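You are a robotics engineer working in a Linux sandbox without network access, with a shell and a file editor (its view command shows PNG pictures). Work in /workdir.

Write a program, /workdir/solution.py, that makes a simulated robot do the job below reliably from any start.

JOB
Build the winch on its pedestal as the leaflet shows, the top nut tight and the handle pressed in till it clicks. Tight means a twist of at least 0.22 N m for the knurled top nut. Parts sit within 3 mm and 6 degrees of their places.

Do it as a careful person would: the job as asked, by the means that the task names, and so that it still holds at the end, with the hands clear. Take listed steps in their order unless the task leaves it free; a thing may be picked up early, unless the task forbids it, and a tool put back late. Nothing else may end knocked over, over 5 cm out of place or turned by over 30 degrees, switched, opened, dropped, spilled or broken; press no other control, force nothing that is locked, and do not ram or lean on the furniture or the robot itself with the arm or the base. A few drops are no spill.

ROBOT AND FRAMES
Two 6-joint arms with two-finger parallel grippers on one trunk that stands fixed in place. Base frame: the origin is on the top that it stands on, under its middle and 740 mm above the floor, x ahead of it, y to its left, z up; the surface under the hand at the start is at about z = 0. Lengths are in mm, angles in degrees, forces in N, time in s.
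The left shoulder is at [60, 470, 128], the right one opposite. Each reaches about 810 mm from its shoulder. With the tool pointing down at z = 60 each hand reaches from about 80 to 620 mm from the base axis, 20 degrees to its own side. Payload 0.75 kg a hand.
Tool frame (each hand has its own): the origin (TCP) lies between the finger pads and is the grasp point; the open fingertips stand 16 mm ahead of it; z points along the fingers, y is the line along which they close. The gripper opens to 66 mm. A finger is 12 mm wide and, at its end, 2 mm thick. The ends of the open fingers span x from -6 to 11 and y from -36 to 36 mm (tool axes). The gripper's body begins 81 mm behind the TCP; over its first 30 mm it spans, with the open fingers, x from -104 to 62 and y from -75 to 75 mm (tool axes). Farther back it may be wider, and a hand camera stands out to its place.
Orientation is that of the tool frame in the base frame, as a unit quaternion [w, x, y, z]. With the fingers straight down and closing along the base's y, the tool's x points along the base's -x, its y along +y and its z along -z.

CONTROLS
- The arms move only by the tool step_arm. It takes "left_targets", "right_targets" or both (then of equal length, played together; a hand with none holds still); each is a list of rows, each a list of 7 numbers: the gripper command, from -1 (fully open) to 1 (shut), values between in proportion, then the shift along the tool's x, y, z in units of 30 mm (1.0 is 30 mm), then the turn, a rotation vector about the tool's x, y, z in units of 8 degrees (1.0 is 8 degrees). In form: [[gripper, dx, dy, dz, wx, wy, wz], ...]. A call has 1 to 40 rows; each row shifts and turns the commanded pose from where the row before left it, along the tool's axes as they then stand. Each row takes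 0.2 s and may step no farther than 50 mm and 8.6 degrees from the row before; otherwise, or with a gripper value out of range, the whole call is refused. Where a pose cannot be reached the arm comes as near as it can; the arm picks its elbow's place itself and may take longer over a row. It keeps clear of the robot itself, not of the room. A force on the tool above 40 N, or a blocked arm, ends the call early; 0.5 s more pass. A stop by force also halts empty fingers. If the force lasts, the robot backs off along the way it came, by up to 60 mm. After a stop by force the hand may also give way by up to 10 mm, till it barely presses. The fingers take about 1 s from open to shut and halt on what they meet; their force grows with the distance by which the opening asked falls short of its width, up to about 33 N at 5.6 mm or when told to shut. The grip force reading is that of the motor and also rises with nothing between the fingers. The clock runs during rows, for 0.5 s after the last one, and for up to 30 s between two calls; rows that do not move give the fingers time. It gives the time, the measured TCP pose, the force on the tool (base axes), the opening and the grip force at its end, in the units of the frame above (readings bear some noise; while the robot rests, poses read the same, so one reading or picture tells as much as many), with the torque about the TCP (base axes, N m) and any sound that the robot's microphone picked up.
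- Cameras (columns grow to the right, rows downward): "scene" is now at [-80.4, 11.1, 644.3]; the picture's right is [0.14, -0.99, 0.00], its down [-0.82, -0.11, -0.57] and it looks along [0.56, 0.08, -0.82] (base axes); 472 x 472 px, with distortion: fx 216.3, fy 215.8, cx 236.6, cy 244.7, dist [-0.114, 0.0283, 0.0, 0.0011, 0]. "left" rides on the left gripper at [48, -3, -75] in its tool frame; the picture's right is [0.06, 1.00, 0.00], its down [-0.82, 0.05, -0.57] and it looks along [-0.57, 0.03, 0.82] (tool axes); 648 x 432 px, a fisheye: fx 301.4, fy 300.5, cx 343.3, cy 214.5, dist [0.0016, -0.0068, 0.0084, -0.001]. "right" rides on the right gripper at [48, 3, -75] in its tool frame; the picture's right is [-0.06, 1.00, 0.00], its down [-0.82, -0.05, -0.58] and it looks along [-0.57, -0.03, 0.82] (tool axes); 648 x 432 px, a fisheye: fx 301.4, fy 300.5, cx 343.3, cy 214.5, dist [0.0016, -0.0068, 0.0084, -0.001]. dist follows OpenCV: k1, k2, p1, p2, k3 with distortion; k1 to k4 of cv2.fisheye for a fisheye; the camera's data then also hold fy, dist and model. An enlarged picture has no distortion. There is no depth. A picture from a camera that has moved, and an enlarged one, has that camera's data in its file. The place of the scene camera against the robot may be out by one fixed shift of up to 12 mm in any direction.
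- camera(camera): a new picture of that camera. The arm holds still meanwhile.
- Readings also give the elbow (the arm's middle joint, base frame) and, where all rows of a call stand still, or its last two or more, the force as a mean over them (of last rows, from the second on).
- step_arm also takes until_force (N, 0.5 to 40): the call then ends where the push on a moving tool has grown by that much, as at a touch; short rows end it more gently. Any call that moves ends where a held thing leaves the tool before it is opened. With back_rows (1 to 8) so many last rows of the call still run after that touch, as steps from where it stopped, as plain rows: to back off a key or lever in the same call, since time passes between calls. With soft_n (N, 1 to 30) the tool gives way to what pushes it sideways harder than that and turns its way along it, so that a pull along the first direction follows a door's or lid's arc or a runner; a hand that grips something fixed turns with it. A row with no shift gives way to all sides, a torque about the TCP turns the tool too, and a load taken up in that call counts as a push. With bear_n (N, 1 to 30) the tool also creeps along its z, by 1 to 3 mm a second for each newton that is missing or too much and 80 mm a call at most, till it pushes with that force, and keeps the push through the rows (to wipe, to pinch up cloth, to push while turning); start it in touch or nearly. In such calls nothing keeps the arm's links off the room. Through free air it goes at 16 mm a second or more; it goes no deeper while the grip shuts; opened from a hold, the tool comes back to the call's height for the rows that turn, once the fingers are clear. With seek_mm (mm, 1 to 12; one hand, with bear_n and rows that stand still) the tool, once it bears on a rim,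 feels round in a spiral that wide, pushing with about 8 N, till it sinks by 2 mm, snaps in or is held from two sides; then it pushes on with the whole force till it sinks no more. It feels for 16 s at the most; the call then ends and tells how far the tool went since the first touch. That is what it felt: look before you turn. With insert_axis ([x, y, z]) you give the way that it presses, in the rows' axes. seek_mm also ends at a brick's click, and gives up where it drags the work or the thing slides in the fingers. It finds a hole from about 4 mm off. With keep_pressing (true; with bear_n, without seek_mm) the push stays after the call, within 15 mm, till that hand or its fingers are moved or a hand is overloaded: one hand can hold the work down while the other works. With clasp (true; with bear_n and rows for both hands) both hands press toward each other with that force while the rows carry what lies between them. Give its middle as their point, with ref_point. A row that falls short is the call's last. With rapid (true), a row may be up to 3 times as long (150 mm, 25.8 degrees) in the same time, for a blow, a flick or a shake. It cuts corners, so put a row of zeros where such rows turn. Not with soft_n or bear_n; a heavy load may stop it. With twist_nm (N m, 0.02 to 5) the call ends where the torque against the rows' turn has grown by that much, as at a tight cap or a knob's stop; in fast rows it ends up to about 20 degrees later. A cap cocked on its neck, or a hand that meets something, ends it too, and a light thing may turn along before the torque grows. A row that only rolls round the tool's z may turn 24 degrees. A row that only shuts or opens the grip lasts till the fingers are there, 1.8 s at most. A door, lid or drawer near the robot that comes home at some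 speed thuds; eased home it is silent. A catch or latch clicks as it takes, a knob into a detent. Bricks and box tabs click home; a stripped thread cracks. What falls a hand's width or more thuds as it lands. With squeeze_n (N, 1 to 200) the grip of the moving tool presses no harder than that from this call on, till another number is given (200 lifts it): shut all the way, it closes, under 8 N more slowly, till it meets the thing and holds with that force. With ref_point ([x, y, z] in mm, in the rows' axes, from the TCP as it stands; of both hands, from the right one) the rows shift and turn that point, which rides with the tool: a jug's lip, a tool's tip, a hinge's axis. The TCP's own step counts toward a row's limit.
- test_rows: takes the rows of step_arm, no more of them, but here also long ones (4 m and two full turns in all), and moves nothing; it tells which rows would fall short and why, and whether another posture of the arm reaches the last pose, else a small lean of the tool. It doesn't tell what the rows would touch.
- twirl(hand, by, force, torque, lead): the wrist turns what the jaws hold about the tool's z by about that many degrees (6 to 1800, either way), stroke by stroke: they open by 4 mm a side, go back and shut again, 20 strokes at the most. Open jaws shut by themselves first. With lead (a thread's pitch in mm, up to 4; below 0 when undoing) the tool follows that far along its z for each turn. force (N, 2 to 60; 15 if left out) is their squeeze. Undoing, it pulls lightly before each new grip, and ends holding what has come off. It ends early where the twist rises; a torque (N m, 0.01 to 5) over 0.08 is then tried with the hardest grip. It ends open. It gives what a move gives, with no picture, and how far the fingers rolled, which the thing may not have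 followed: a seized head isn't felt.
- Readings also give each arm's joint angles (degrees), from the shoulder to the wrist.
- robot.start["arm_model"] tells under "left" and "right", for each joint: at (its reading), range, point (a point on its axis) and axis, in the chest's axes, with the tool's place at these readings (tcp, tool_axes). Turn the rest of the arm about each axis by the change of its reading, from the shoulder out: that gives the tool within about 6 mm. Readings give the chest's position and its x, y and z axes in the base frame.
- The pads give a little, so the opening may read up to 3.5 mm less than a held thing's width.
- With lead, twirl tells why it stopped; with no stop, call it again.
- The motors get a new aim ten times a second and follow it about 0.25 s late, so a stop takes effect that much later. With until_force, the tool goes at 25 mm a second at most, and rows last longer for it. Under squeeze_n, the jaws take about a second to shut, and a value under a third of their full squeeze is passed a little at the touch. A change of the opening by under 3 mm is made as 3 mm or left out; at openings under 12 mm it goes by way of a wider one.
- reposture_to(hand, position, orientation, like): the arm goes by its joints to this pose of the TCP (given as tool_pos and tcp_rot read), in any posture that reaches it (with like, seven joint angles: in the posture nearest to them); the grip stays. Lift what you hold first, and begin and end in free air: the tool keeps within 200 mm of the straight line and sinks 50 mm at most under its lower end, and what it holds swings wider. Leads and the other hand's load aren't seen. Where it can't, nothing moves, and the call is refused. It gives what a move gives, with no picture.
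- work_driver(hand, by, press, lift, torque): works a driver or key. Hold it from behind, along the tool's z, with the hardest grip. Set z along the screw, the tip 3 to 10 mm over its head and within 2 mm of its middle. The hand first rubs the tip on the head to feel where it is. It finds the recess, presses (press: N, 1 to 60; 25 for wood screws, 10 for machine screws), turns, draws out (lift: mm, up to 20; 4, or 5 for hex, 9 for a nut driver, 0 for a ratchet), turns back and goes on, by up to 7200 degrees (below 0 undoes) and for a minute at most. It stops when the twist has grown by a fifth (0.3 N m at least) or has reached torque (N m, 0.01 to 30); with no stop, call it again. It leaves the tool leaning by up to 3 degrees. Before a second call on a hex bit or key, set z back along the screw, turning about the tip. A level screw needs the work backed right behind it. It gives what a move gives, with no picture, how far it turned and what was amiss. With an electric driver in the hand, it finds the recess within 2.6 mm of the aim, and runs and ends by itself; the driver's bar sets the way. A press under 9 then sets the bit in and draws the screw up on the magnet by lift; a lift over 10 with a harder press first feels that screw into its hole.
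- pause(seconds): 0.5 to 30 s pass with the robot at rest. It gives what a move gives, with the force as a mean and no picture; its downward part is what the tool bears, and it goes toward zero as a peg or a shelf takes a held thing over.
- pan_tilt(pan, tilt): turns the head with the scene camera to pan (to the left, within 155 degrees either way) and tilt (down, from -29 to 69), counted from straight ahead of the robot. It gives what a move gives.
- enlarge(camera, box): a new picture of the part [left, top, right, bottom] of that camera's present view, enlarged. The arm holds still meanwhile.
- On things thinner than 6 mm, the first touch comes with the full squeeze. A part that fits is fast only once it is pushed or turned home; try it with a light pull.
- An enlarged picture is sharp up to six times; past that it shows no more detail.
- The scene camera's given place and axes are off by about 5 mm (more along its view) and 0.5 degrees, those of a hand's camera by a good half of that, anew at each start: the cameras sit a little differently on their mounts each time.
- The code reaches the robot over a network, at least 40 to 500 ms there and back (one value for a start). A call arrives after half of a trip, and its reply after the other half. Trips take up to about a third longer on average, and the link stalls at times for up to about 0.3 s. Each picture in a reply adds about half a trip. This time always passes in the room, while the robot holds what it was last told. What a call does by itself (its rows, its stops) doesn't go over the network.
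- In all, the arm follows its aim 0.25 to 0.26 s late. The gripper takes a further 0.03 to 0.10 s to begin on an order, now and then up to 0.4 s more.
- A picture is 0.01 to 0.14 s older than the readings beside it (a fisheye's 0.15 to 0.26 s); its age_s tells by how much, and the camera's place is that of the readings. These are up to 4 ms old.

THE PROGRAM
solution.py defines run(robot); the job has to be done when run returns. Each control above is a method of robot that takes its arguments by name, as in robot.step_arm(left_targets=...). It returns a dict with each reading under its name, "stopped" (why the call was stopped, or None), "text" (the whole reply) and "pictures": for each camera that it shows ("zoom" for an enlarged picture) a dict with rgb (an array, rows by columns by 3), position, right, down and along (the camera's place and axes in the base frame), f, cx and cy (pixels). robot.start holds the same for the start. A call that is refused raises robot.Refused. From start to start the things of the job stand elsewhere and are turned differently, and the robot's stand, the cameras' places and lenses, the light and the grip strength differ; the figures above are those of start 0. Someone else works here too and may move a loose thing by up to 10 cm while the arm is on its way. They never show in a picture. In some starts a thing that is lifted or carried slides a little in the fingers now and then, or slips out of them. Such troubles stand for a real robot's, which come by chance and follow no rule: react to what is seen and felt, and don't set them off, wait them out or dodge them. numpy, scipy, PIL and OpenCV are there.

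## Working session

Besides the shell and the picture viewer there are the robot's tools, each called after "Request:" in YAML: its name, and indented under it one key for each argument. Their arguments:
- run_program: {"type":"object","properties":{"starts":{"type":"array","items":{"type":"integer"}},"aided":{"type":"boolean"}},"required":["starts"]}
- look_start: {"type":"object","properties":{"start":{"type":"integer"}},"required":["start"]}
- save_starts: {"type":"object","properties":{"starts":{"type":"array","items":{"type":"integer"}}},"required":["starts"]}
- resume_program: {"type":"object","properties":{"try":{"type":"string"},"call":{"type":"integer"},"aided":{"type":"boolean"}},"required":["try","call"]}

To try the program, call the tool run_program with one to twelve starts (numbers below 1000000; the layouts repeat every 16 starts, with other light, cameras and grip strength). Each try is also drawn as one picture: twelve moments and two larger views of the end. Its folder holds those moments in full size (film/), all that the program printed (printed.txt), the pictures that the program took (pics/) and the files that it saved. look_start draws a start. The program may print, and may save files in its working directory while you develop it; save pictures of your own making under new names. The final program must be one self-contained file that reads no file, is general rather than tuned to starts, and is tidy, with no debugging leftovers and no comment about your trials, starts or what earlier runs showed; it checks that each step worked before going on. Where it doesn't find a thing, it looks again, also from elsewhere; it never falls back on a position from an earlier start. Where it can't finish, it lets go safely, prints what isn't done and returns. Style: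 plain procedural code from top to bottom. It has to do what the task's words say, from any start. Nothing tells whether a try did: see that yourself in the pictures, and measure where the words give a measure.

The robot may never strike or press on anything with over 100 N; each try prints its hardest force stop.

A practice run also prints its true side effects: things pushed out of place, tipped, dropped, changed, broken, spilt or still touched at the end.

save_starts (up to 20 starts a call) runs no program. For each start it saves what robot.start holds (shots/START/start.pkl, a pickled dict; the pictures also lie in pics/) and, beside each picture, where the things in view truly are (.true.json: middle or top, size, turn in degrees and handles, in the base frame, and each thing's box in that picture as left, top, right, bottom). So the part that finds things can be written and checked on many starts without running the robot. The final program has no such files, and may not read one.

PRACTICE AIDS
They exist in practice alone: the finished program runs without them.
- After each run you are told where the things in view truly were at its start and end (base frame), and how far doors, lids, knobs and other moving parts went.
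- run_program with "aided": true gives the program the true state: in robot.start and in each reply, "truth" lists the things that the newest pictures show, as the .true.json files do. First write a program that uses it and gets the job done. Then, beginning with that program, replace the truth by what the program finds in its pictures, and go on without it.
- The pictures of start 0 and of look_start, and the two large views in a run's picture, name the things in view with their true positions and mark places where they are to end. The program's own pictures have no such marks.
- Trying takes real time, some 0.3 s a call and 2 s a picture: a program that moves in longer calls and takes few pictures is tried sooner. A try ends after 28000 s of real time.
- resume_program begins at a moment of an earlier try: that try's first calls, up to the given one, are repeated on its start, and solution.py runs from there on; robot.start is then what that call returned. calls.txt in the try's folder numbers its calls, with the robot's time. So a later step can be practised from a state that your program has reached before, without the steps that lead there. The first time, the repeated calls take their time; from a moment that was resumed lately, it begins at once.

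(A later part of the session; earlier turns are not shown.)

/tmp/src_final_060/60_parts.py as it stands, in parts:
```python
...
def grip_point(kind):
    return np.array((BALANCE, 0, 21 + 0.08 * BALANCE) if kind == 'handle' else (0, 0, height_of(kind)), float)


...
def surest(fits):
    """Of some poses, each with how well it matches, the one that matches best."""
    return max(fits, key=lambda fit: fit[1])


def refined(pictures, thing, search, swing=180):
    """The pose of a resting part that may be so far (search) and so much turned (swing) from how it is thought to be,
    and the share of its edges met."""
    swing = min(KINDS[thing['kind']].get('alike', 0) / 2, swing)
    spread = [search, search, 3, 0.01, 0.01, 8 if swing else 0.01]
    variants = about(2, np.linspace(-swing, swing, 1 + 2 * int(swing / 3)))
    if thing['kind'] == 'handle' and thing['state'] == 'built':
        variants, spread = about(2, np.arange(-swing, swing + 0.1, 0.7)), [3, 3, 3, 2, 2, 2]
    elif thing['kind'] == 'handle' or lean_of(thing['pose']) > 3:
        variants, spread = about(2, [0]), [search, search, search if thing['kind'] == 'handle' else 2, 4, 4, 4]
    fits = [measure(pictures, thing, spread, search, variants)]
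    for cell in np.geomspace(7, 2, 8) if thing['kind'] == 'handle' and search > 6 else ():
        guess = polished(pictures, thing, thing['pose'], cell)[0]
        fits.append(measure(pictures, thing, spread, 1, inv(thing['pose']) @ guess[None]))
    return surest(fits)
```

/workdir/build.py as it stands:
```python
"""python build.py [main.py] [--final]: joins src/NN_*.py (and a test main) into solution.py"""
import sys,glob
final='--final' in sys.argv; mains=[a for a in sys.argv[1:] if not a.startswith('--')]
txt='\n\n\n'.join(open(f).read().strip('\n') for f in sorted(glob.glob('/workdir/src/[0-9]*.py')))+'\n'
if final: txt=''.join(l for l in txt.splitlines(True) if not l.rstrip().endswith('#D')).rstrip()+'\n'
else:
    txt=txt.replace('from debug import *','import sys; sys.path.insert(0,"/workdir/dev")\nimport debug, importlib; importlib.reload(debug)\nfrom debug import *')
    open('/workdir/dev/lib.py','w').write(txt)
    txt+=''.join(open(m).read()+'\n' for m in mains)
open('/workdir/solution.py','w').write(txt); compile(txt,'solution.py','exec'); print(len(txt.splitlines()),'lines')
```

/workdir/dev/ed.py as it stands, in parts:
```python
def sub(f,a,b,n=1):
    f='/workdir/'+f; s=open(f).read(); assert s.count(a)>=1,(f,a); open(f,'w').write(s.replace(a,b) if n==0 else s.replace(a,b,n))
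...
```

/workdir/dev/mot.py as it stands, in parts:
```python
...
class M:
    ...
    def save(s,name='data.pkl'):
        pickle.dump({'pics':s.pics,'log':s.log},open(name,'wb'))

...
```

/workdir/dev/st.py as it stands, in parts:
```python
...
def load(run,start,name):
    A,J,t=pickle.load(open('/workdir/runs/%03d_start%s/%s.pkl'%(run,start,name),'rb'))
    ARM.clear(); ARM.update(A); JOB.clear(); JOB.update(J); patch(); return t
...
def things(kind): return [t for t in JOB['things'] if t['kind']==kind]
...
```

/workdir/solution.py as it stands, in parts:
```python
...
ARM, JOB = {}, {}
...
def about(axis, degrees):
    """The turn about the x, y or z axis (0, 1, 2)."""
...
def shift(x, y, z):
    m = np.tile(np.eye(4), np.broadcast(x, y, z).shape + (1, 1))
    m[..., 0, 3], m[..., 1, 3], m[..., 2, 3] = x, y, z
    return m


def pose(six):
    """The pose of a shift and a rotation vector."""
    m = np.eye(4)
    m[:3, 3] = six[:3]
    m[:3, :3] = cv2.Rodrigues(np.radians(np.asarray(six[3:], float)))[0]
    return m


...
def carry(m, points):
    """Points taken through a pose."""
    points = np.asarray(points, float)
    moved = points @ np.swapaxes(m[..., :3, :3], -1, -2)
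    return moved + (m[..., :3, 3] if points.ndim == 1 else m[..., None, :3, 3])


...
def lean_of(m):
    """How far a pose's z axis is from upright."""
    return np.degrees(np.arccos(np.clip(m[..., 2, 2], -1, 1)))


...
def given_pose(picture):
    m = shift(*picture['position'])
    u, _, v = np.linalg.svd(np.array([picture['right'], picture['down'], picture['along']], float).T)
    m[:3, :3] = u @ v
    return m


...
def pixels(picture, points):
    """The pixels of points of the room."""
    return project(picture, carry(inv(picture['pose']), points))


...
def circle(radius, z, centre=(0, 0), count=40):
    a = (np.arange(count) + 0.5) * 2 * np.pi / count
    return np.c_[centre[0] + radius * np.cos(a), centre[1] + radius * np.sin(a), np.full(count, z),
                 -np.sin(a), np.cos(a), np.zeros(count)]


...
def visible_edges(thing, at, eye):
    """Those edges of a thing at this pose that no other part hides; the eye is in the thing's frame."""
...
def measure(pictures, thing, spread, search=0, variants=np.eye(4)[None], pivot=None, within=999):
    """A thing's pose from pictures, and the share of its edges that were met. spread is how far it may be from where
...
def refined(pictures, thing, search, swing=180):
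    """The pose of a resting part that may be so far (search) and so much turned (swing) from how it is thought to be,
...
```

```bash
cd /workdir && ls runs/060_start245/pics | sed -n 7,16p; python - <<'E'
import re,glob
from PIL import Image, ImageDraw
calls=[l.split() for l in open('/workdir/runs/060_start245/calls.txt')]
pics=sorted(glob.glob('/workdir/runs/060_start245/pics/*.png'))
print(len(pics),pics[3:8])
n=0; idx={}
for c in calls:
    if c[3] in('enlarge','camera'):
        n+=1; idx[int(c[0])]=n
print(n,[(k,idx[k]) for k in (541,543,561,563,565,567,587,589,591,611,613,615,626)])
E
grep -n "^def build_step\|^def run\b\|^def run(" -A50 solution.py | sed -n 1,120p
```

```text
007_scene.json
007_scene.png
008_zoom.json
008_zoom.png
010_zoom.json
010_zoom.png
013_zoom.json
013_zoom.png
015_zoom.json
015_zoom.png
292 ['/workdir/runs/060_start245/pics/007_scene.png', '/workdir/runs/060_start245/pics/008_zoom.png', '/workdir/runs/060_start245/pics/010_zoom.png', '/workdir/runs/060_start245/pics/013_zoom.png', '/workdir/runs/060_start245/pics/015_zoom.png']
289 [(541, 146), (543, 147), (561, 160), (563, 161), (565, 162), (567, 163), (587, 177), (589, 178), (591, 179), (611, 193), (613, 194), (615, 195), (626, 196)]
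2737:def run(robot):
2738-    wake_up(robot)
2739-    try:
2740-        get_ready()
2741-        build()
2742-    except JOB['mishaps'] as mishap:
2743-        print('Not done: %s. Still to fit: %s.' % (mishap, ', '.join(step['kind'] for step in STEPS[JOB['done']:])))
2744-    for attempt in range(3):
2745-        with contextlib.suppress(*JOB['mishaps']):
2746-            clear_hands()
2747-            break
2748-    else:
2749-        print('The hands could not be drawn back.')
```

```bash
cd /workdir && python - <<'E'
import re,glob,json
from PIL import Image, ImageDraw
pics=sorted(glob.glob('/workdir/runs/060_start245/pics/*.png'),key=lambda p:int(p.split('/')[-1].split('_')[0]))
sel=[pics[i+2] for i in (146,147,162,163,178,179,194,195)]
sheet=Image.new('RGB',(4*480,2*480))
for k,p in enumerate(sel):
    im=Image.open(p).convert('RGB'); print(p,im.size); im.thumbnail((480,480)); ImageDraw.Draw(im).text((4,4),p.split('/')[-1],fill='red')
    sheet.paste(im,(k//2*480,k%2*480))
sheet.save('v/a.png')
print(open(sel[1].replace('.png','.json')).read())
E
sed -n 2672,2736p solution.py; grep -n "^def measure" -A32 solution.py; grep -n "kind == 'drum'" solution.py
```

```text
/workdir/runs/060_start245/pics/595_zoom.png (648, 648)
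/workdir/runs/060_start245/pics/597_zoom.png (648, 648)
/workdir/runs/060_start245/pics/620_zoom.png (648, 648)
/workdir/runs/060_start245/pics/622_zoom.png (648, 648)
/workdir/runs/060_start245/pics/645_zoom.png (648, 648)
/workdir/runs/060_start245/pics/647_zoom.png (648, 648)
/workdir/runs/060_start245/pics/670_zoom.png (648, 648)
/workdir/runs/060_start245/pics/672_zoom.png (648, 648)
{"position": [232.0, 190.1, 34.8], "right": [-0.1237, 0.9922, 0.0168], "down": [-0.3998, -0.0653, 0.9143], "along": [0.9083, 0.1064, 0.4047], "f": 426.5, "cx": 342.6, "cy": 444.1, "age_s": 0.23}
        if ARM[h]['thing']:
            park(OTHER[h])
            set_down(h, ARM[h]['thing']['pose'])
    for h in sorted(HANDS, key=lambda h: -hand_pose(h)[2, 3]):
        park(h)


def recover():
    """Clears the hands and looks for what is lost."""
    fear_lost()
    clear_hands()
    hunt()
    JOB['feared'] = []


def persist(action, *arguments):
    """Does a step. After a mishap it recovers and tries again in another way."""
    JOB['tried'], reasons = [], []
    while len(reasons) < 12 and sum('to be seen' in reason or 'can take' in reason for reason in reasons) < 4:
        try:
            if reasons:
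                recover()
            return action(*arguments)
        except JOB['mishaps'] as mishap:
            reasons.append(str(mishap))
            print('Mishap: %s.' % mishap)
    raise Trouble(reasons[-1])


def size_up(handle):
    """The handle lies in the way till the last step, so its pose has to be known well from the first."""
    if handle['state'] == 'lost':
        raise Trouble('no handle is to be seen')
    look_closely('left' if carry(handle['pose'], grip_point('handle'))[1] > 0 else 'right', handle)


def get_ready():
    """Finds the pedestal, learns where the hands truly are, and finds the parts."""
    JOB['unknown'] = unsurveyed(190, 500)
    clear_hands()
    find_pedestal()
    JOB['unknown'] = unsurveyed(140, JOB['pedestal'][0, 3] + 190)
    for h in HANDS:
        find_fingers(h)
        calibrate(h)
        park(h)
    views = survey()
    JOB['unknown'] = strange_blocks(views) + JOB['unknown'][1:] * missing('leaflet')
    if lost_things():
        persist(recover)
    persist(size_up, JOB['things'][-1])


def build():
    """Works through the leaflet's steps."""
    for step in STEPS[JOB['done']:]:
        kind = step['kind']
        if kind == 'drum':
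            persist(make_way)
        if kind == 'deep jaw':
            persist(turn_to, built('drum'), DRUM_TURN)
        persist(fit_part, step)
        JOB['done'] += 1


1268:def measure(pictures, thing, spread, search=0, variants=np.eye(4)[None], pivot=None, within=999):
1269-    """A thing's pose from pictures, and the share of its edges that were met. spread is how far it may be from where
1270-    it is thought to be, along the room's axes and about its own; search (mm) and variants of its pose widen the first
1271-    look. Only edges within so far of its axis count."""
1272-    pivot = grip_point(thing['kind']) if pivot is None else pivot
1273-    spread = np.array(spread, float)
1274-    start = guess = pose_of(thing)
1275-
1276-    def changed(x):
1277-        return shift(*x[:3]) @ start @ shift(*pivot) @ pose(np.r_[0, 0, 0, x[3:]]) @ shift(*-np.array(pivot))
1278-
1279-    def edges_from(eye, picture=None):
1280-        edges = visible_edges(thing, start, eye)
1281-        return edges[norm(edges[:, :2], axis=1) < within]
1282-    guesses, slides, effects = guess @ variants, [], []
1283-    for picture in pictures if search else ():
1284-        view = inv(picture['pose'])
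1285-        edges = edges_from(carry(inv(guess), picture['pose'][:3, 3]))
1286-        shown = edges[uncovered(picture, pixels(picture, carry(guess, edges[:, :3])))]
1287-        if len(shown) < 20:
1288-            return guess, 0
1289-        middle = shown[:, :3].mean(0)
1290-        index, slide = slide_to_match(picture, view @ guesses, shown if len(variants) == 1 else edges,
1291-                                      search * picture['f'] / carry(view @ guess, middle)[2])
1292-        start, guesses = guesses[index], guesses[index:index + 1]
1293-        slides.append(slide)
1294-        effects.append(slopes(lambda x: pixels(picture, carry(changed(x * spread), middle)), np.zeros(6))[1])
1295-    if search:
1296-        effect = np.vstack(effects)
1297-        start = changed(spread * np.linalg.solve(effect.T @ effect + np.eye(6), effect.T @ np.concatenate(slides)))
1298-    x, share, count, _ = fit_edges(pictures, edges_from, lambda x, p: inv(p['pose']) @ changed(x), np.zeros(6),
1299-                                   spread / 4, (9, 6, 4, 3, 3))
1300-    return changed(x), share * (count >= 20)
1113:        cut += [(cut[-1][0] - 3, 0), (cut[-1][0] - 8, cut[0][1] - 4)] * (kind == 'drum')
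1159:    if kind == 'drum' and eye[2] > 99 + 0.4 * norm(eye[:2]):
1210:    if kind == 'drum':
1626:    if kind == 'drum':
1689:    if kind == 'drum':
1707:    grips = grips_for(kind, None if kind == 'drum' else ALL_LEANS)
1861:        lying = about(0, DRUM_ON_SIDE) if kind == 'drum' else lying
1947:    for h, grip in itertools.product(HANDS, grips_for(kind)[:1 if kind == 'drum' else None]):
2380:        return relay_plan(thing, places, 0, False) if kind == 'drum' else turnover_plan(thing)
2729:        if kind == 'drum':
```

View /workdir/v/a.png

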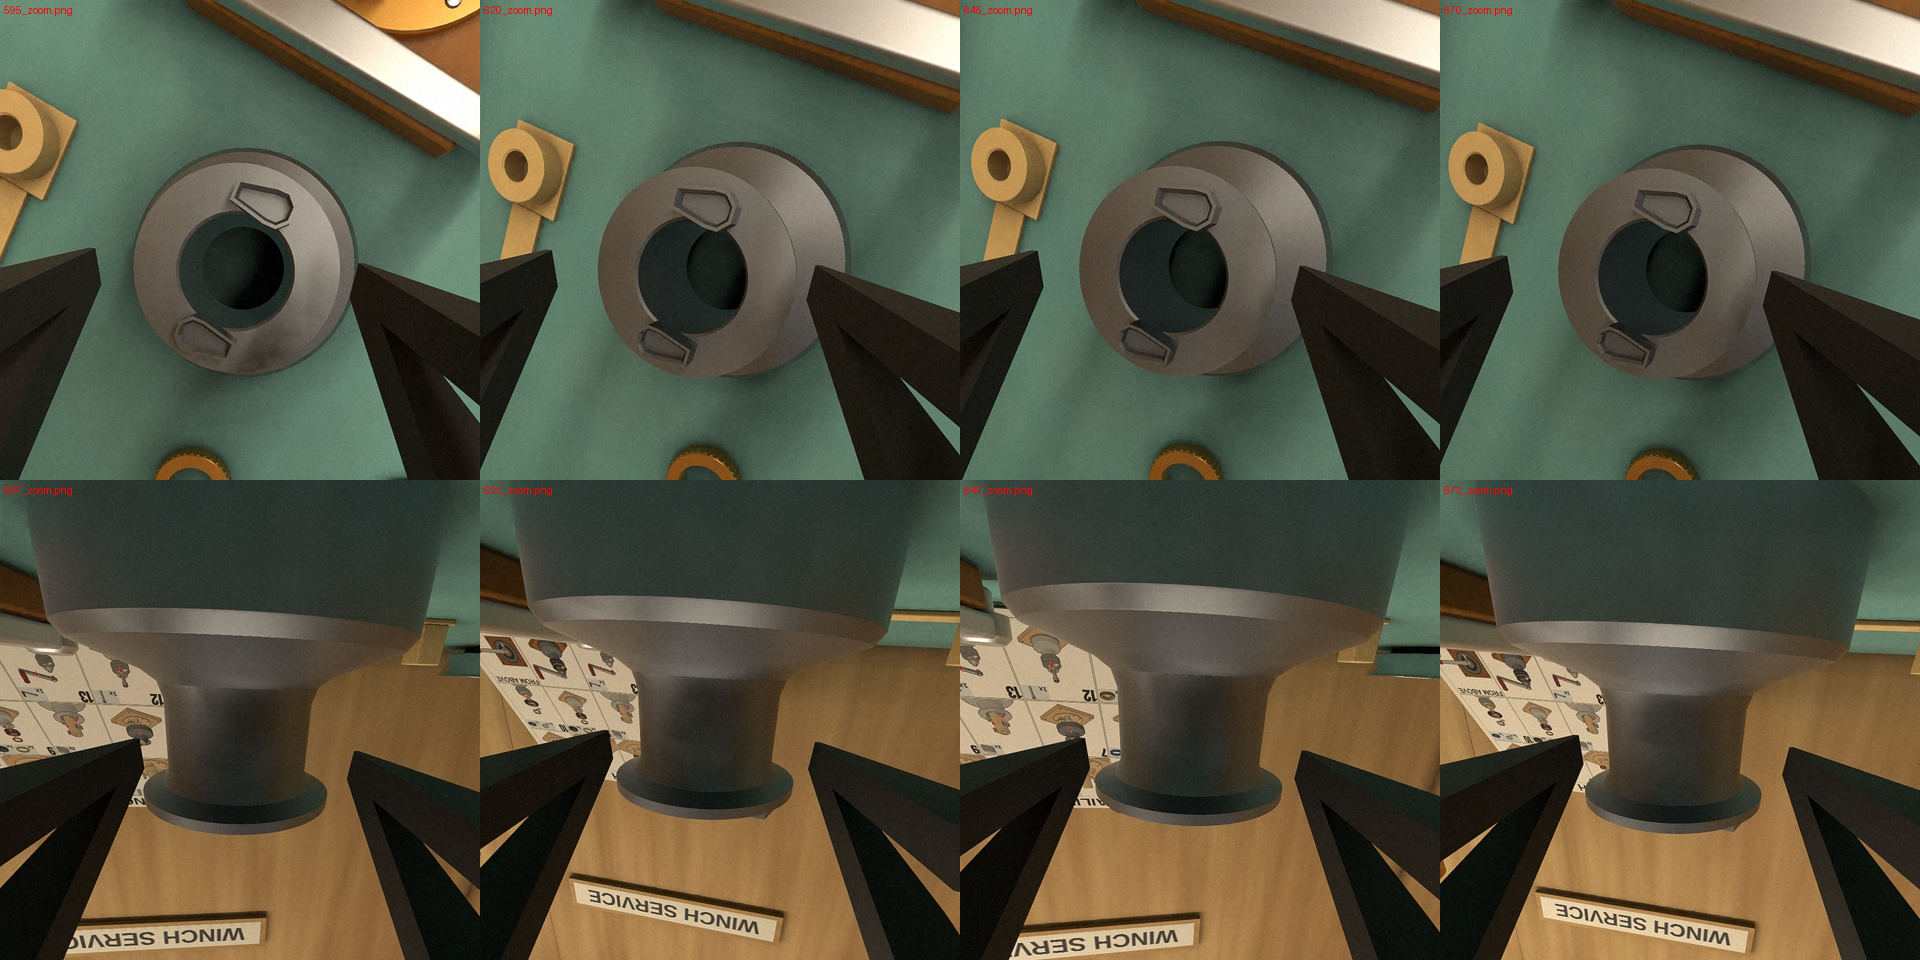

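```bash
cd /workdir && python build.py >/dev/null && cp final_060.keep solution.py && grep -n "^def snap" -A26 solution.py; grep -n "^def picture_of" -A10 solution.py; grep -n "^def fit_edges" -A40 solution.py; sed -n 1100,1125p solution.py; sed -n 1150,1215p solution.py; grep -n "^def slide_to_match" -A16 solution.py; grep -n "^def polished" -A22 solution.py
```

```text
661:def snap(camera, points=None, margin=10):
662-    """A new picture; with points (in the camera's own frame), an enlarged one that takes them in."""
663-    if points is None:
664-        reply = JOB['robot'].camera(camera=camera)
665-    else:
666-        whole = JOB['lens'][camera]
667-        size = np.array(whole['rgb'].shape[1::-1])
668-        spots = np.clip(project(whole, np.asarray(points, float)), 0, size)
669-        half = np.clip(np.ptp(spots, axis=0).max() / 2 + margin, 40, size.min() / 2)
670-        middle = np.clip((spots.min(0) + spots.max(0)) / 2, half, size - half)
671-        reply = JOB['robot'].enlarge(camera=camera, box=[int(v) for v in np.r_[middle - half, middle + half]])
672-    picture = dict(next(iter(reply['pictures'].values())), camera=camera)
673-    if points is not None:
674-        picture['scale'] = picture['f'] / np.mean(points, 0)[2]
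675-    if camera in ARM:
676-        picture.update(q=ARM[camera]['q'], width=ARM[camera]['width'], pose=camera_pose(camera, ARM[camera]['q']))
677-    else:
678-        picture['pose'] = given_pose(picture)
679-    return picture
680-
681-
682-def sample(image, spots):
683-    spots = spots.astype(np.float32)
684-    return cv2.remap(image, spots[..., 0], spots[..., 1], cv2.INTER_LINEAR, borderMode=cv2.BORDER_REPLICATE)
685-
686-
687-def tones(picture):
1257:def picture_of(h, thing, margin=12):
1258-    """An enlarged picture of a thing where it is thought to be."""
1259-    r, top = radius_of(thing['kind']) + margin, height_of(thing['kind'])
1260-    outline = np.vstack([circle(r, z, count=12) for z in (top + margin / 2, -margin / 2)])
1261-    if thing['kind'] == 'handle':
1262-        outline = np.vstack([outline] + [circle(r, z, (KNOB, 0), 6) for z in (30, 125)])
1263-    if thing['kind'] == 'feeder':
1264-        outline = np.vstack([outline, circle(margin, 5, (55, 0), 6)])
1265-    return snap(h, carry(inv(camera_pose(h, ARM[h]['q'])) @ pose_of(thing), outline[:, :3]), 0)
1266-
1267-
775:def fit_edges(pictures, edges_from, seen_in, x, spread, reaches=(10, 6, 4, 3), prior=None):
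776-    """Fits the numbers x so that a thing's edges lie on those of the pictures. seen_in(x, picture) is the thing's
777-    pose in the camera's frame, edges_from(eye, picture) its visible edges, spread how far x may be from the prior.
778-    Returns x, the share of the visible edges that were met, their number, and what the pictures tell about x."""
779-    x = np.array(x, float)
780-    prior = x.copy() if prior is None else prior
781-    stiffness = np.diag(1 / np.asarray(spread, float) ** 2)
782-    for reach in reaches:
783-        misses, effects, firm, count = [np.zeros(0)], [np.zeros((0, len(x)))], [np.zeros(0, bool)], 0
784-        for picture in pictures:
785-            seen = seen_in(x, picture)
786-            edges = edges_from(inv(seen)[:3, 3], picture)
787-            spots, normals = edge_pixels(picture, seen, edges)
788-            keep = uncovered(picture, spots)
789-            if not keep.any():
790-                continue
791-            edges, spots, normals = edges[keep], spots[keep], normals[keep]
792-            offset, strength = nearest_edges(picture, spots, normals, reach)
793-            points = edges[:, :3]
794-            effect = slopes(lambda y: (project(picture, carry(seen_in(y, picture), points)) * normals).sum(1), x)[1]
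795-            misses.append(-offset[strength > FAINTEST_EDGE])
796-            effects.append(effect[strength > FAINTEST_EDGE])
797-            firm.append((strength > sample(grain(picture), spots[None])[0])[strength > FAINTEST_EDGE])
798-            count += len(edges)
799-        miss, effect, change = np.concatenate(misses), np.vstack(effects), np.zeros(len(x))
800-        for scale in np.linspace(reach / 2, reach / 5, 8):
801-            weight = 1 / (1 + ((miss + effect @ change) / scale) ** 2) ** 2
802-            told = effect.T @ (effect * weight[:, None])
803-            change = -np.linalg.solve(told + stiffness, effect.T @ (weight * miss) + stiffness @ (x - prior))
804-        x += change
805-    met = (abs(miss + effect @ change) < 1.2) & np.concatenate(firm)
806-    return x, met.sum() / max(count, 1), count, told
807-
808-
809-def ridges_of(picture, shrink):
810-    """How much each pixel of a shrunken picture stands out as an edge, for eight directions."""
811-    if shrink not in picture:
812-        small = cv2.resize(tones(picture), None, fx=1 / shrink, fy=1 / shrink, interpolation=cv2.INTER_AREA)
813-        small = cv2.GaussianBlur(small, (0, 0), 1.0)
814-        free = uncovered(picture, (np.dstack(np.meshgrid(*map(np.arange, small.shape[1::-1]))) + 0.5) * shrink)
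815-        gx, gy = cv2.Sobel(small, -1, 1, 0) / 8, cv2.Sobel(small, -1, 0, 1) / 8
    return np.array(half + [(x, -y) for x, y in half[::-1]], float)


def carry_edges(m, edges):
    return np.c_[carry(m, edges[:, :3]), edges[:, 3:6] @ m[:3, :3].T]


def hidden_by(kind, points, eye):
    """Which points the body of a part hides from the eye, all in the part's frame."""
    shape = KINDS[kind]
    if 'body' not in shape:
        body = np.zeros((2000, 700), np.uint8)
        cut = shape['section'] + [(0, 0)] * (shape['section'][0][0] == 0)
        cut += [(cut[-1][0] - 3, 0), (cut[-1][0] - 8, cut[0][1] - 4)] * (kind == 'drum')
        cv2.fillPoly(body, [np.round(np.array(cut) * 10 + (0, 10)).astype(np.int32)], 1)
        shape['body'] = cv2.erode(body, np.ones((3, 3), np.uint8))
    ray = eye - points[:, :3]
    nearby = np.geomspace(0.4, 130, 30) / norm(ray, axis=1, keepdims=True)
    crossing = (np.linspace(0.5, height_of(kind) - 0.5, 12) - points[:, 2:3]) / (ray[:, 2:] + 1e-9)
    steps = points[:, None, :3] + np.clip(np.hstack([nearby, crossing]), nearby[:, :1], 1)[..., None] * ray[:, None]
    outward = norm(steps[..., :2] * (1, 2.1 if kind == 'pawl' else 1), axis=2)
    return shape['body'][np.clip(steps[..., 2] * 10 + 10.5, 0, 1999).astype(int),
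                         np.clip(outward * 10 + 0.5, 0, 699).astype(int)].any(1)


def pocket_edges(pockets, z):
    edges = [circle(r, z, count=int(max(40, 1.5 * r)) if z > 1 or eye[2] < 90 else 20) for r, z in section if r > 0]
    edges += [flanks(low, high, eye, int(2 + (high[1] - low[1]) / 3)) for high, low in zip(section, section[1:])
              if high[1] - low[1] > 8 + 0.5 * abs(high[0] - low[0])]
    if kind == 'knob':
        edges = edges[:2] + edges[4:]
    if kind == 'pedestal':
        edges += pocket_edges(BASE_POCKETS, POCKET_TOP)
        edges += [circle(r, BOSS_TOP, boss, 30) for boss in BOSSES for r in (9, 5.14)]
        edges += [circle(3.45, 25, 52 * about(2, a)[:2, 0], 20) for a in (0, -40, 140, 180)]
    if kind == 'drum' and eye[2] > 99 + 0.4 * norm(eye[:2]):
        edges += pocket_edges(DRUM_POCKETS, 99)
    if kind == 'feeder':
        x, z = (48.4, 4.7) if eye[2] > 0 else (50.3, 0.4)
        edges += [segment((24, s * 8.2, z), (48, s * 5.75, z), 20) for s in (-1, 1)]
        edges += [segment((x, -5, z), (x, 5, z)), segment((56.5, -5, 7.7), (56.5, 5, 7.7))]
    if kind == 'handle':
        edges.append(carry_edges(shift(KNOB, 0, 0), part_edges('knob', eye - (KNOB, 0, 0))))
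        bar = np.vstack([segment(*[(x, side * half, levels[k]) for x, half, *levels in BAR], 40)
                         for side in (-1, 1) for k in (0, 1)])
        facing = (eye - bar[:, :3] - np.outer(eye[0] - bar[:, 0], (0, 0, 0.08)))[:, 1:] * np.repeat(
            [(-1, -1), (-1, 1), (1, -1), (1, 1)], 40, axis=0)
        edges.append(bar[(facing > 0).any(1) & ~hidden_by('knob', bar[:, :3] - (KNOB, 0, 0), eye - (KNOB, 0, 0))])
    edges = np.vstack(edges)
    return edges[~hidden_by(kind, edges, eye)]


def visible_edges(thing, at, eye):
    """Those edges of a thing at this pose that no other part hides; the eye is in the thing's frame."""
    edges = part_edges(thing['kind'], eye)
    for other in [JOB['base']] + JOB['things']:
        if other is not thing and other['state'] != 'lost':
            place = inv(pose_of(other)) @ at
            if len(edges) and norm(place[:2, 3]) < 200:
                edges = edges[~hidden_by(other['kind'], carry(place, edges[:, :3]), carry(place, eye))]
    return edges


def pose_of(thing):
    return hand_pose(thing['hand']) @ ARM[thing['hand']]['holds'] if thing['state'] == 'held' else thing['pose']


def part_blocks(kind, at):
    """A part as obstacles."""
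    x, y, z = at[:3, 3]
    turn = heading(at[:, 0])
    if kind == 'handle':
        balls = part_balls(kind)
        return [block(x, y, r, z + r) for (x, y, z), r in zip(carry(at, balls[:, :3]), balls[:, 3])]
    if lean_of(at) > 8:
        frame = about(2, heading(at[:, 2]))
        points = carry(inv(frame) @ at, part_balls(kind)[:, :3])
        low, high = points.min(0), points.max(0)
        half = (high - low)[:2] / 2
        rounding = half.min() * abs(at[2, 2])
        return [block(*carry(frame, (low + high) / 2)[:2], rounding, high[2], heading(at[:, 2]), *half - rounding)]
    if kind == 'pawl':
        return [block(x, y, 4, z + 14, turn, 4.5)]
    section = KINDS[kind]['section']
    blocks = [block(x, y, r, z + top) for r, top in section
              if not any(r1 >= r and top1 >= top and (r1, top1) != (r, top) for r1, top1 in section)]
    if kind == 'drum':
        blocks += [block(*carry(at, (px, py, 0))[:2], 6.7, z + 99, turn, 4.5) for px, py, _ in DRUM_POCKETS]
    if kind == 'feeder':
        blocks.append(block(*carry(at, (38, 0, 0))[:2], 7, z + 9, turn, 13))
    return blocks

847:def slide_to_match(picture, guesses, edges, reach):
848-    """Of some guesses at a thing's pose in the camera's frame, the one that matches the picture best when it is
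849-    slid by up to reach pixels. Returns its index and the slide."""
850-    maps, shrinks = zip(*[match_map(picture, seen, edges, reach) for seen in guesses])
851-    index, v, u = np.unravel_index(np.argmax(maps), np.shape(maps))
852-    return index, (np.array([u, v]) - len(maps[0]) // 2) * shrinks[0]
853-
854-
855-# ---------------------------------------------------------------- learning where the hands truly are
856-
857-def finger_mask(picture):
858-    """The pixels that the camera's own fingers may cover."""
859-    mask = np.zeros(picture['rgb'].shape[:2], np.uint8)
860-    if picture['camera'] in ARM:
861-        arm = ARM[picture['camera']]
862-        for side in (-1, 1):
863-            corners = [(x, side * (picture['width'] / 2 + y), z) for x, y, z in
1312:def polished(pictures, thing, at, cell, spin=True):
1313-    """A rough pose improved by ever smaller random trials, with or without a spin about the part's axis, and how well
1314-    it matches."""
1315-    middle, random = shift(*middle_of(thing['kind'])), np.random.default_rng(0)
1316-    for fine, step in itertools.product((cell, cell / 2, cell / 4), (1.2, 0.8, 0.5, 0.3)):
1317-        x = random.normal(size=(6, 120)) * (np.arange(120) > 0) * fine * step
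1318-        turns = x[3:] * [[1], [1], [spin]] * 80 / size_of(thing['kind'])
1319-        tries = at @ middle @ shift(*x[:3]) @ tumbled(*turns) @ inv(middle)
1320-        matches = np.zeros(len(tries))
1321-        for picture in pictures:
1322-            _, edges, weight = spread_edges(picture, thing, at, 3 * fine)
1323-            matches += weight * match_poses(picture, inv(picture['pose']) @ tries, edges, fine * picture['scale'])
1324-        at = tries[matches.argmax()]
1325-    return at, matches.max()
1326-
1327-
1328-def pockets_turn(picture, at):
1329-    """How far the drum is turned from this pose, going by its pockets alone, and rather by little than by much."""
1330-    turns, edges = np.arange(-90, 90, 2), np.vstack(pocket_edges(DRUM_POCKETS, 99))
1331-    matches = [match_map(picture, seen, edges, 2 * picture['scale'])[0].max()
1332-               for seen in inv(picture['pose']) @ at @ about(2, turns)]
1333-    return turns[np.argmax(np.where(abs(turns) < 12, 1.25 * np.maximum(matches, 0.05), matches))]
1334-
```

```bash
cd /workdir && sed -n 857,880p solution.py; cat > /tmp/drumfit.py <<'E'
exec(open('/workdir/dev/st.py').read())
import json
from PIL import Image
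load(59,232,'step00')
drum=things('drum')[0]; JOB['things']=[drum]
JOB['base']['pose']=shift(5000,0,0)
np.set_printoptions(precision=1,suppress=True)
ims=[]
for n in (597,622,647,672):
    j=json.load(open('/workdir/runs/060_start245/pics/%d_zoom.json'%n))
    p=dict(j,rgb=np.array(Image.open('/workdir/runs/060_start245/pics/%d_zoom.png'%n).convert('RGB')),camera='left',width=66)
    p['pose']=given_pose(p); p['scale']=p['f']/140
    best=None
    for dx in (-16,-8,0,8,16):
        drum['pose']=shift(363+dx,189,0)@about(2,-174)
        f,s=measure([p],drum,[20,20,20,6,6,.01],20)
        for k in range(3):
            drum['pose']=f; f,s=measure([p],drum,[8,8,8,6,6,.01],3)
        if best is None or s>best[1]: best=f,s
    f,s=best
    print(n,f[:3,3],round(lean_of(f),1),round(s,2),p['pose'][:3,3])
    # put the camera so that the drum stands upright on the top
    p['pose']=shift(363,189,0)@about(2,-174)@inv(f)@p['pose']; f=shift(363,189,0)@about(2,-174)
    u=f[:3,3]-p['pose'][:3,3]; u[2]=0; u/=norm(u)
    out=[]
    for d in (-6,-4,-3,-2,-1,0,1,2,3,4,6):
        drum['pose']=shift(*(u*d))@f
        g,s=refined([p],drum,4,0); out.append('%d:%.2f(%.1f)'%(d,s,norm(g[:3,3]-f[:3,3])))
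    print('  depth',' '.join(out)); out=[]
    ax=np.cross((0,0,1),u)
    for a in (-2,-1,-.5,.5,1,2):
        q=dict(p); c=f[:3,3]+(0,0,70)
        q['pose']=shift(*c)@pose(np.r_[0,0,0,ax*a])@shift(*-c)@p['pose']; drum['pose']=f
        g,s=refined([q],drum,4,0); out.append('%.1f:%.2f(%.1f)'%(a,s,norm(g[:3,3]-f[:3,3])))
    print('  pitch',' '.join(out)); out=[]
    for a in (-2,-1,-.5,.5,1,2):
        q=dict(p); c=f[:3,3]+(0,0,70)
        q['pose']=shift(*c)@pose(np.r_[0,0,0,u*a])@shift(*-c)@p['pose']; drum['pose']=f
        g,s=refined([q],drum,4,0); out.append('%.1f:%.2f(%.1f)'%(a,s,norm(g[:3,3]-f[:3,3])))
    print('  roll ',' '.join(out))
    im=p['rgb'].copy(); e=visible_edges(drum,f,carry(inv(f),p['pose'][:3,3]))
    for x,y in pixels(p,carry(f,e[:,:3])): cv2.circle(im,(int(x),int(y)),1,(255,0,0),-1)
    ims.append(im)
Image.fromarray(np.vstack([np.hstack(ims[:2]),np.hstack(ims[2:])])).save('/workdir/v/a.png')
E
python /tmp/drumfit.py
```

```text
def finger_mask(picture):
    """The pixels that the camera's own fingers may cover."""
    mask = np.zeros(picture['rgb'].shape[:2], np.uint8)
    if picture['camera'] in ARM:
        arm = ARM[picture['camera']]
        for side in (-1, 1):
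            corners = [(x, side * (picture['width'] / 2 + y), z) for x, y, z in
                       ((-1.9, 0, 16), (8.1, 0, 16), (8.1, 1.5, 16), (-24, 6, -45), (22, 6, -45), (22, 26, -45),
                        (-24, 26, -45), (19, 4, -66), (19, 26, -66))]
            points = np.array([np.linspace(a, b, 8) for a, b in itertools.combinations(corners, 2)]).reshape(-1, 3)
            spots = np.clip(project(picture, carry(inv(arm['eye']), points)), -5000, 5000)
            cv2.fillConvexPoly(mask, cv2.convexHull(spots.astype(np.int32)), 1)
        size = 3 + 2 * int(picture['f'] * arm['eye_doubt'] / 100)
        mask = cv2.dilate(mask, np.ones((size, size), np.uint8))
    return mask


def pedestal_edges(eye, picture=None):
    plate = np.array([(79.6, 84.6, 19.2), (-79.6, 84.6, 19.2), (-79.6, -84.6, 19.2), (79.6, -84.6, 19.2)])
    edges = [segment(a, b, 20) for a, b in zip(plate, np.roll(plate, -1, 0))
             if (eye - (a + b) / 2)[:2] @ (a + b)[:2] < 0]
    edges += [circle(3.45, 20.5, (x, y), 14) for x in (-67, 67) for y in (-72, 72)]
    edges += [circle(3.45, 25, 52 * about(2, a)[:2, 0], 14) for a in (0, -40, 140, 180)]
    edges += [circle(61.9, 24.4, count=50), flanks((15, 85), (15, 165), eye, 14), flanks((18, 28), (18, 47), eye, 3)]
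597 [361.8 202.8  -5.6] 3.3 0.69 [232.  190.1  34.8]
  depth -6:0.23(5.7) -4:0.24(3.5) -3:0.30(2.4) -2:0.69(0.0) -1:0.69(0.0) 0:0.69(0.0) 1:0.69(0.0) 2:0.69(0.0) 3:0.36(2.2) 4:0.34(3.2) 6:0.21(5.7)
  pitch -2.0:0.36(0.7) -1.0:0.54(1.0) -0.5:0.55(0.5) 0.5:0.60(0.4) 1.0:0.48(1.0) 2.0:0.36(1.1)
  roll  -2.0:0.29(0.5) -1.0:0.42(0.7) -0.5:0.52(0.4) 0.5:0.51(0.5) 1.0:0.42(1.0) 2.0:0.30(0.9)
622 [363.5 204.4  -5.1] 3.3 0.67 [234.9 227.1  37.4]
  depth -6:0.27(5.6) -4:0.26(3.2) -3:0.24(2.8) -2:0.67(0.0) -1:0.67(0.0) 0:0.67(0.0) 1:0.67(0.0) 2:0.67(0.0) 3:0.33(2.2) 4:0.30(2.7) 6:0.26(5.9)
  pitch -2.0:0.40(0.6) -1.0:0.53(1.0) -0.5:0.57(0.4) 0.5:0.63(0.4) 1.0:0.49(0.9) 2.0:0.37(1.1)
  roll  -2.0:0.27(0.3) -1.0:0.41(0.9) -0.5:0.53(0.4) 0.5:0.51(0.5) 1.0:0.42(0.9) 2.0:0.25(0.5)
647 [361.5 202.3  -5.6] 3.4 0.69 [233.2 178.3  38.8]
  depth -6:0.24(5.5) -4:0.24(3.4) -3:0.30(2.2) -2:0.68(0.0) -1:0.69(0.0) 0:0.69(0.0) 1:0.69(0.0) 2:0.69(0.0) 3:0.33(2.2) 4:0.28(3.8) 6:0.24(4.9)
  pitch -2.0:0.41(0.7) -1.0:0.50(1.0) -0.5:0.59(0.5) 0.5:0.58(0.5) 1.0:0.45(0.8) 2.0:0.34(1.0)
  roll  -2.0:0.25(0.2) -1.0:0.40(1.0) -0.5:0.51(0.4) 0.5:0.52(0.5) 1.0:0.43(0.9) 2.0:0.29(0.5)
672 [365.8 202.1  -3.9] 2.3 0.42 [232.5 227.2  34.3]
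  depth -6:0.22(5.1) -4:0.26(3.8) -3:0.33(2.0) -2:0.44(0.1) -1:0.42(0.1) 0:0.43(0.0) 1:0.41(0.0) 2:0.40(0.4) 3:0.28(3.0) 4:0.26(3.6) 6:0.18(5.8)
  pitch -2.0:0.39(1.6) -1.0:0.42(0.9) -0.5:0.44(0.7) 0.5:0.40(0.3) 1.0:0.36(0.7) 2.0:0.31(0.8)
  roll  -2.0:0.42(0.5) -1.0:0.42(0.5) -0.5:0.46(0.4) 0.5:0.38(0.5) 1.0:0.30(1.1) 2.0:0.16(0.9)
```

```bash
cd /workdir && grep -n "refined(\|examine(" solution.py; grep -n "^def unit" -A3 solution.py; grep -l "drum is not under" runs/*/printed.txt; python - <<'E'
import sys; sys.path.insert(0,'/workdir/dev')
from ed import *
sub('src/60_parts.py','''def refined(pictures, thing, search, swing=180):''','''def drum_from_side(pictures, drum, search):
    """The drum's pose from close by its side, and the share of its edges met. It fills the picture there, so that
    several distances and a slant of the camera have to be allowed for."""
    at, point = drum['pose'], grip_point('drum')
    way = carry(inv(at), pictures[0]['pose'][:3, 3]) * (1, 1, 0)
    found, share = surest(measure(pictures, drum, [search, search, 3, 4, 4, 0.01], search,
                                  shift(*nearer * way / norm(way))[None]) for nearer in (-6, -3, 0, 3, 6))
    return shift(*carry(found, point) - carry(at, point)) @ at, share


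def refined(pictures, thing, search, swing=180):''')
sub('src/60_parts.py','''    fits = [measure(pictures, thing, spread, search, variants)]
    for cell in np.geomspace(7, 2, 8) if thing['kind'] == 'handle' and search > 6''','''    fits = [measure(pictures, thing, spread, search, variants)]
    if thing['kind'] == 'drum' and not swing and fits[0][1] <= 0.4:
        fits.append(drum_from_side(pictures, thing, search))
    for cell in np.geomspace(7, 2, 8) if thing['kind'] == 'handle' and search > 6''')
E
python build.py >/dev/null; cp final_060.keep solution.py
cat > /tmp/drumfit2.py <<'E'
exec(open('/workdir/dev/st.py').read())
import json,time,sys
from PIL import Image
load(59,232,'step00')
drum=things('drum')[0]; JOB['things']=[drum]
JOB['base']['pose']=shift(5000,0,0)
np.set_printoptions(precision=1,suppress=True)
n=int(sys.argv[1]); rng=np.random.default_rng(n)
j=json.load(open('/workdir/runs/060_start245/pics/%d_zoom.json'%n))
p=dict(j,rgb=np.array(Image.open('/workdir/runs/060_start245/pics/%d_zoom.png'%n).convert('RGB')),camera='left',width=66)
p['pose']=given_pose(p); p['scale']=p['f']/140
best=None
for dx in (-12,-8,-4,0,4,8):
    drum['pose']=shift(363+dx,202,-5)@about(2,-174)
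    f,s=measure([p],drum,[20,20,20,8,8,.01],10)
    for k in range(3):
        drum['pose']=f; f,s=measure([p],drum,[8,8,8,6,6,.01],3)
    if best is None or s>best[1]: best=f,s
f,s=best
p['pose']=shift(363,189,0)@about(2,-174)@inv(f)@p['pose']; f=shift(363,189,0)@about(2,-174)
gp=grip_point('drum'); c=carry(f,gp); res=[]
t=time.process_time()
for k in range(40):
    q=dict(p); q['pose']=shift(*c)@pose(np.r_[0,0,0,rng.normal(size=2)*1.0,0])@shift(*-c)@p['pose']
    drum['pose']=shift(*rng.normal(size=3)*(2.5,2,1))@f
    a,sa=measure([q],drum,[4,4,3,.01,.01,.01],4); b,sb=refined([q],drum,4,0)
    res.append((sa>.4,sb>.4,norm(carry(b,gp)-c)))
res=np.array(res); t=time.process_time()-t
far=[]
for k in range(40):
    a=rng.uniform(0,6.3); d=rng.uniform(14,80); drum['pose']=shift(d*np.cos(a),d*np.sin(a),0)@f
    far.append(refined([p],drum,4,0)[1])
print(n,round(s,2),'old ok',res[:,0].mean(),'new ok',res[:,1].mean(),'err',np.percentile(res[res[:,1]>0,2],[50,90,100]),'moved max share %.2f'%max(far),'cpu %.2f'%(t/40))
E
for n in 597 622 647 672; do OMP_NUM_THREADS=1 python /tmp/drumfit2.py $n & done; wait
```

```text
1341:def refined(pictures, thing, search, swing=180):
1560:            at, share = refined([cropped(view, points)], dict(kind=kind, pose=at, state='loose'), 6)
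1983:def examine(h, thing, search, swing):
1986:    found, share = refined([picture], thing, search, swing)
1992:            thing['pose'] = refined([picture], thing, 2, 6)[0]
2029:        found, share = refined(pictures[-1 - long:], thing, 10) if attempt >= long else (before, 0)
2046:    if not examine(h, thing, 4, 0 if kind in ('drum', 'handle') else 12) and thing['state'] == 'loose':
2296:        seen = examine(h, thing, *{'drum': (6, 180), 'handle': (4, 25)}.get(kind, (4, 12)))
runs/048_start54/printed.txt
runs/060_start245/printed.txt
597 0.69 old ok 0.35 new ok 0.95 err [0.2 1.4 1.8] moved max share 0.22 cpu 0.11
672 0.47 old ok 0.275 new ok 0.925 err [1.1 1.4 2.4] moved max share 0.21 cpu 0.12
647 0.35 old ok 0.15 new ok 0.8 err [1.8 1.8 2.8] moved max share 0.26 cpu 0.14
622 0.29 old ok 0.05 new ok 0.525 err [1.7 2.7 2.7] moved max share 0.24 cpu 0.15
```

```bash
cd /workdir && python build.py --final && python dev/lint.py && cp solution.py final_061.keep && rm -rf /tmp/src_final_061 && cp -r src /tmp/src_final_061 && diff final_060.keep solution.py
```

```text
2761 lines
unused ['run']
pedestal_edges unused {'picture'} undefined  shadows 
finger_edges unused {'eye'} undefined  shadows 
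long []
blank runs 0 lines 2761
1340a1341,1350
> def drum_from_side(pictures, drum, search):
>     """The drum's pose from close by its side, and the share of its edges met. It fills the picture there, so that
>     several distances and a slant of the camera have to be allowed for."""
>     at, point = drum['pose'], grip_point('drum')
>     way = carry(inv(at), pictures[0]['pose'][:3, 3]) * (1, 1, 0)
>     found, share = surest(measure(pictures, drum, [search, search, 3, 4, 4, 0.01], search,
>                                   shift(*nearer * way / norm(way))[None]) for nearer in (-6, -3, 0, 3, 6))
>     return shift(*carry(found, point) - carry(at, point)) @ at, share
> 
> 
1351a1362,1363
>     if thing['kind'] == 'drum' and not swing and fits[0][1] <= 0.4:
>         fits.append(drum_from_side(pictures, thing, search))
```

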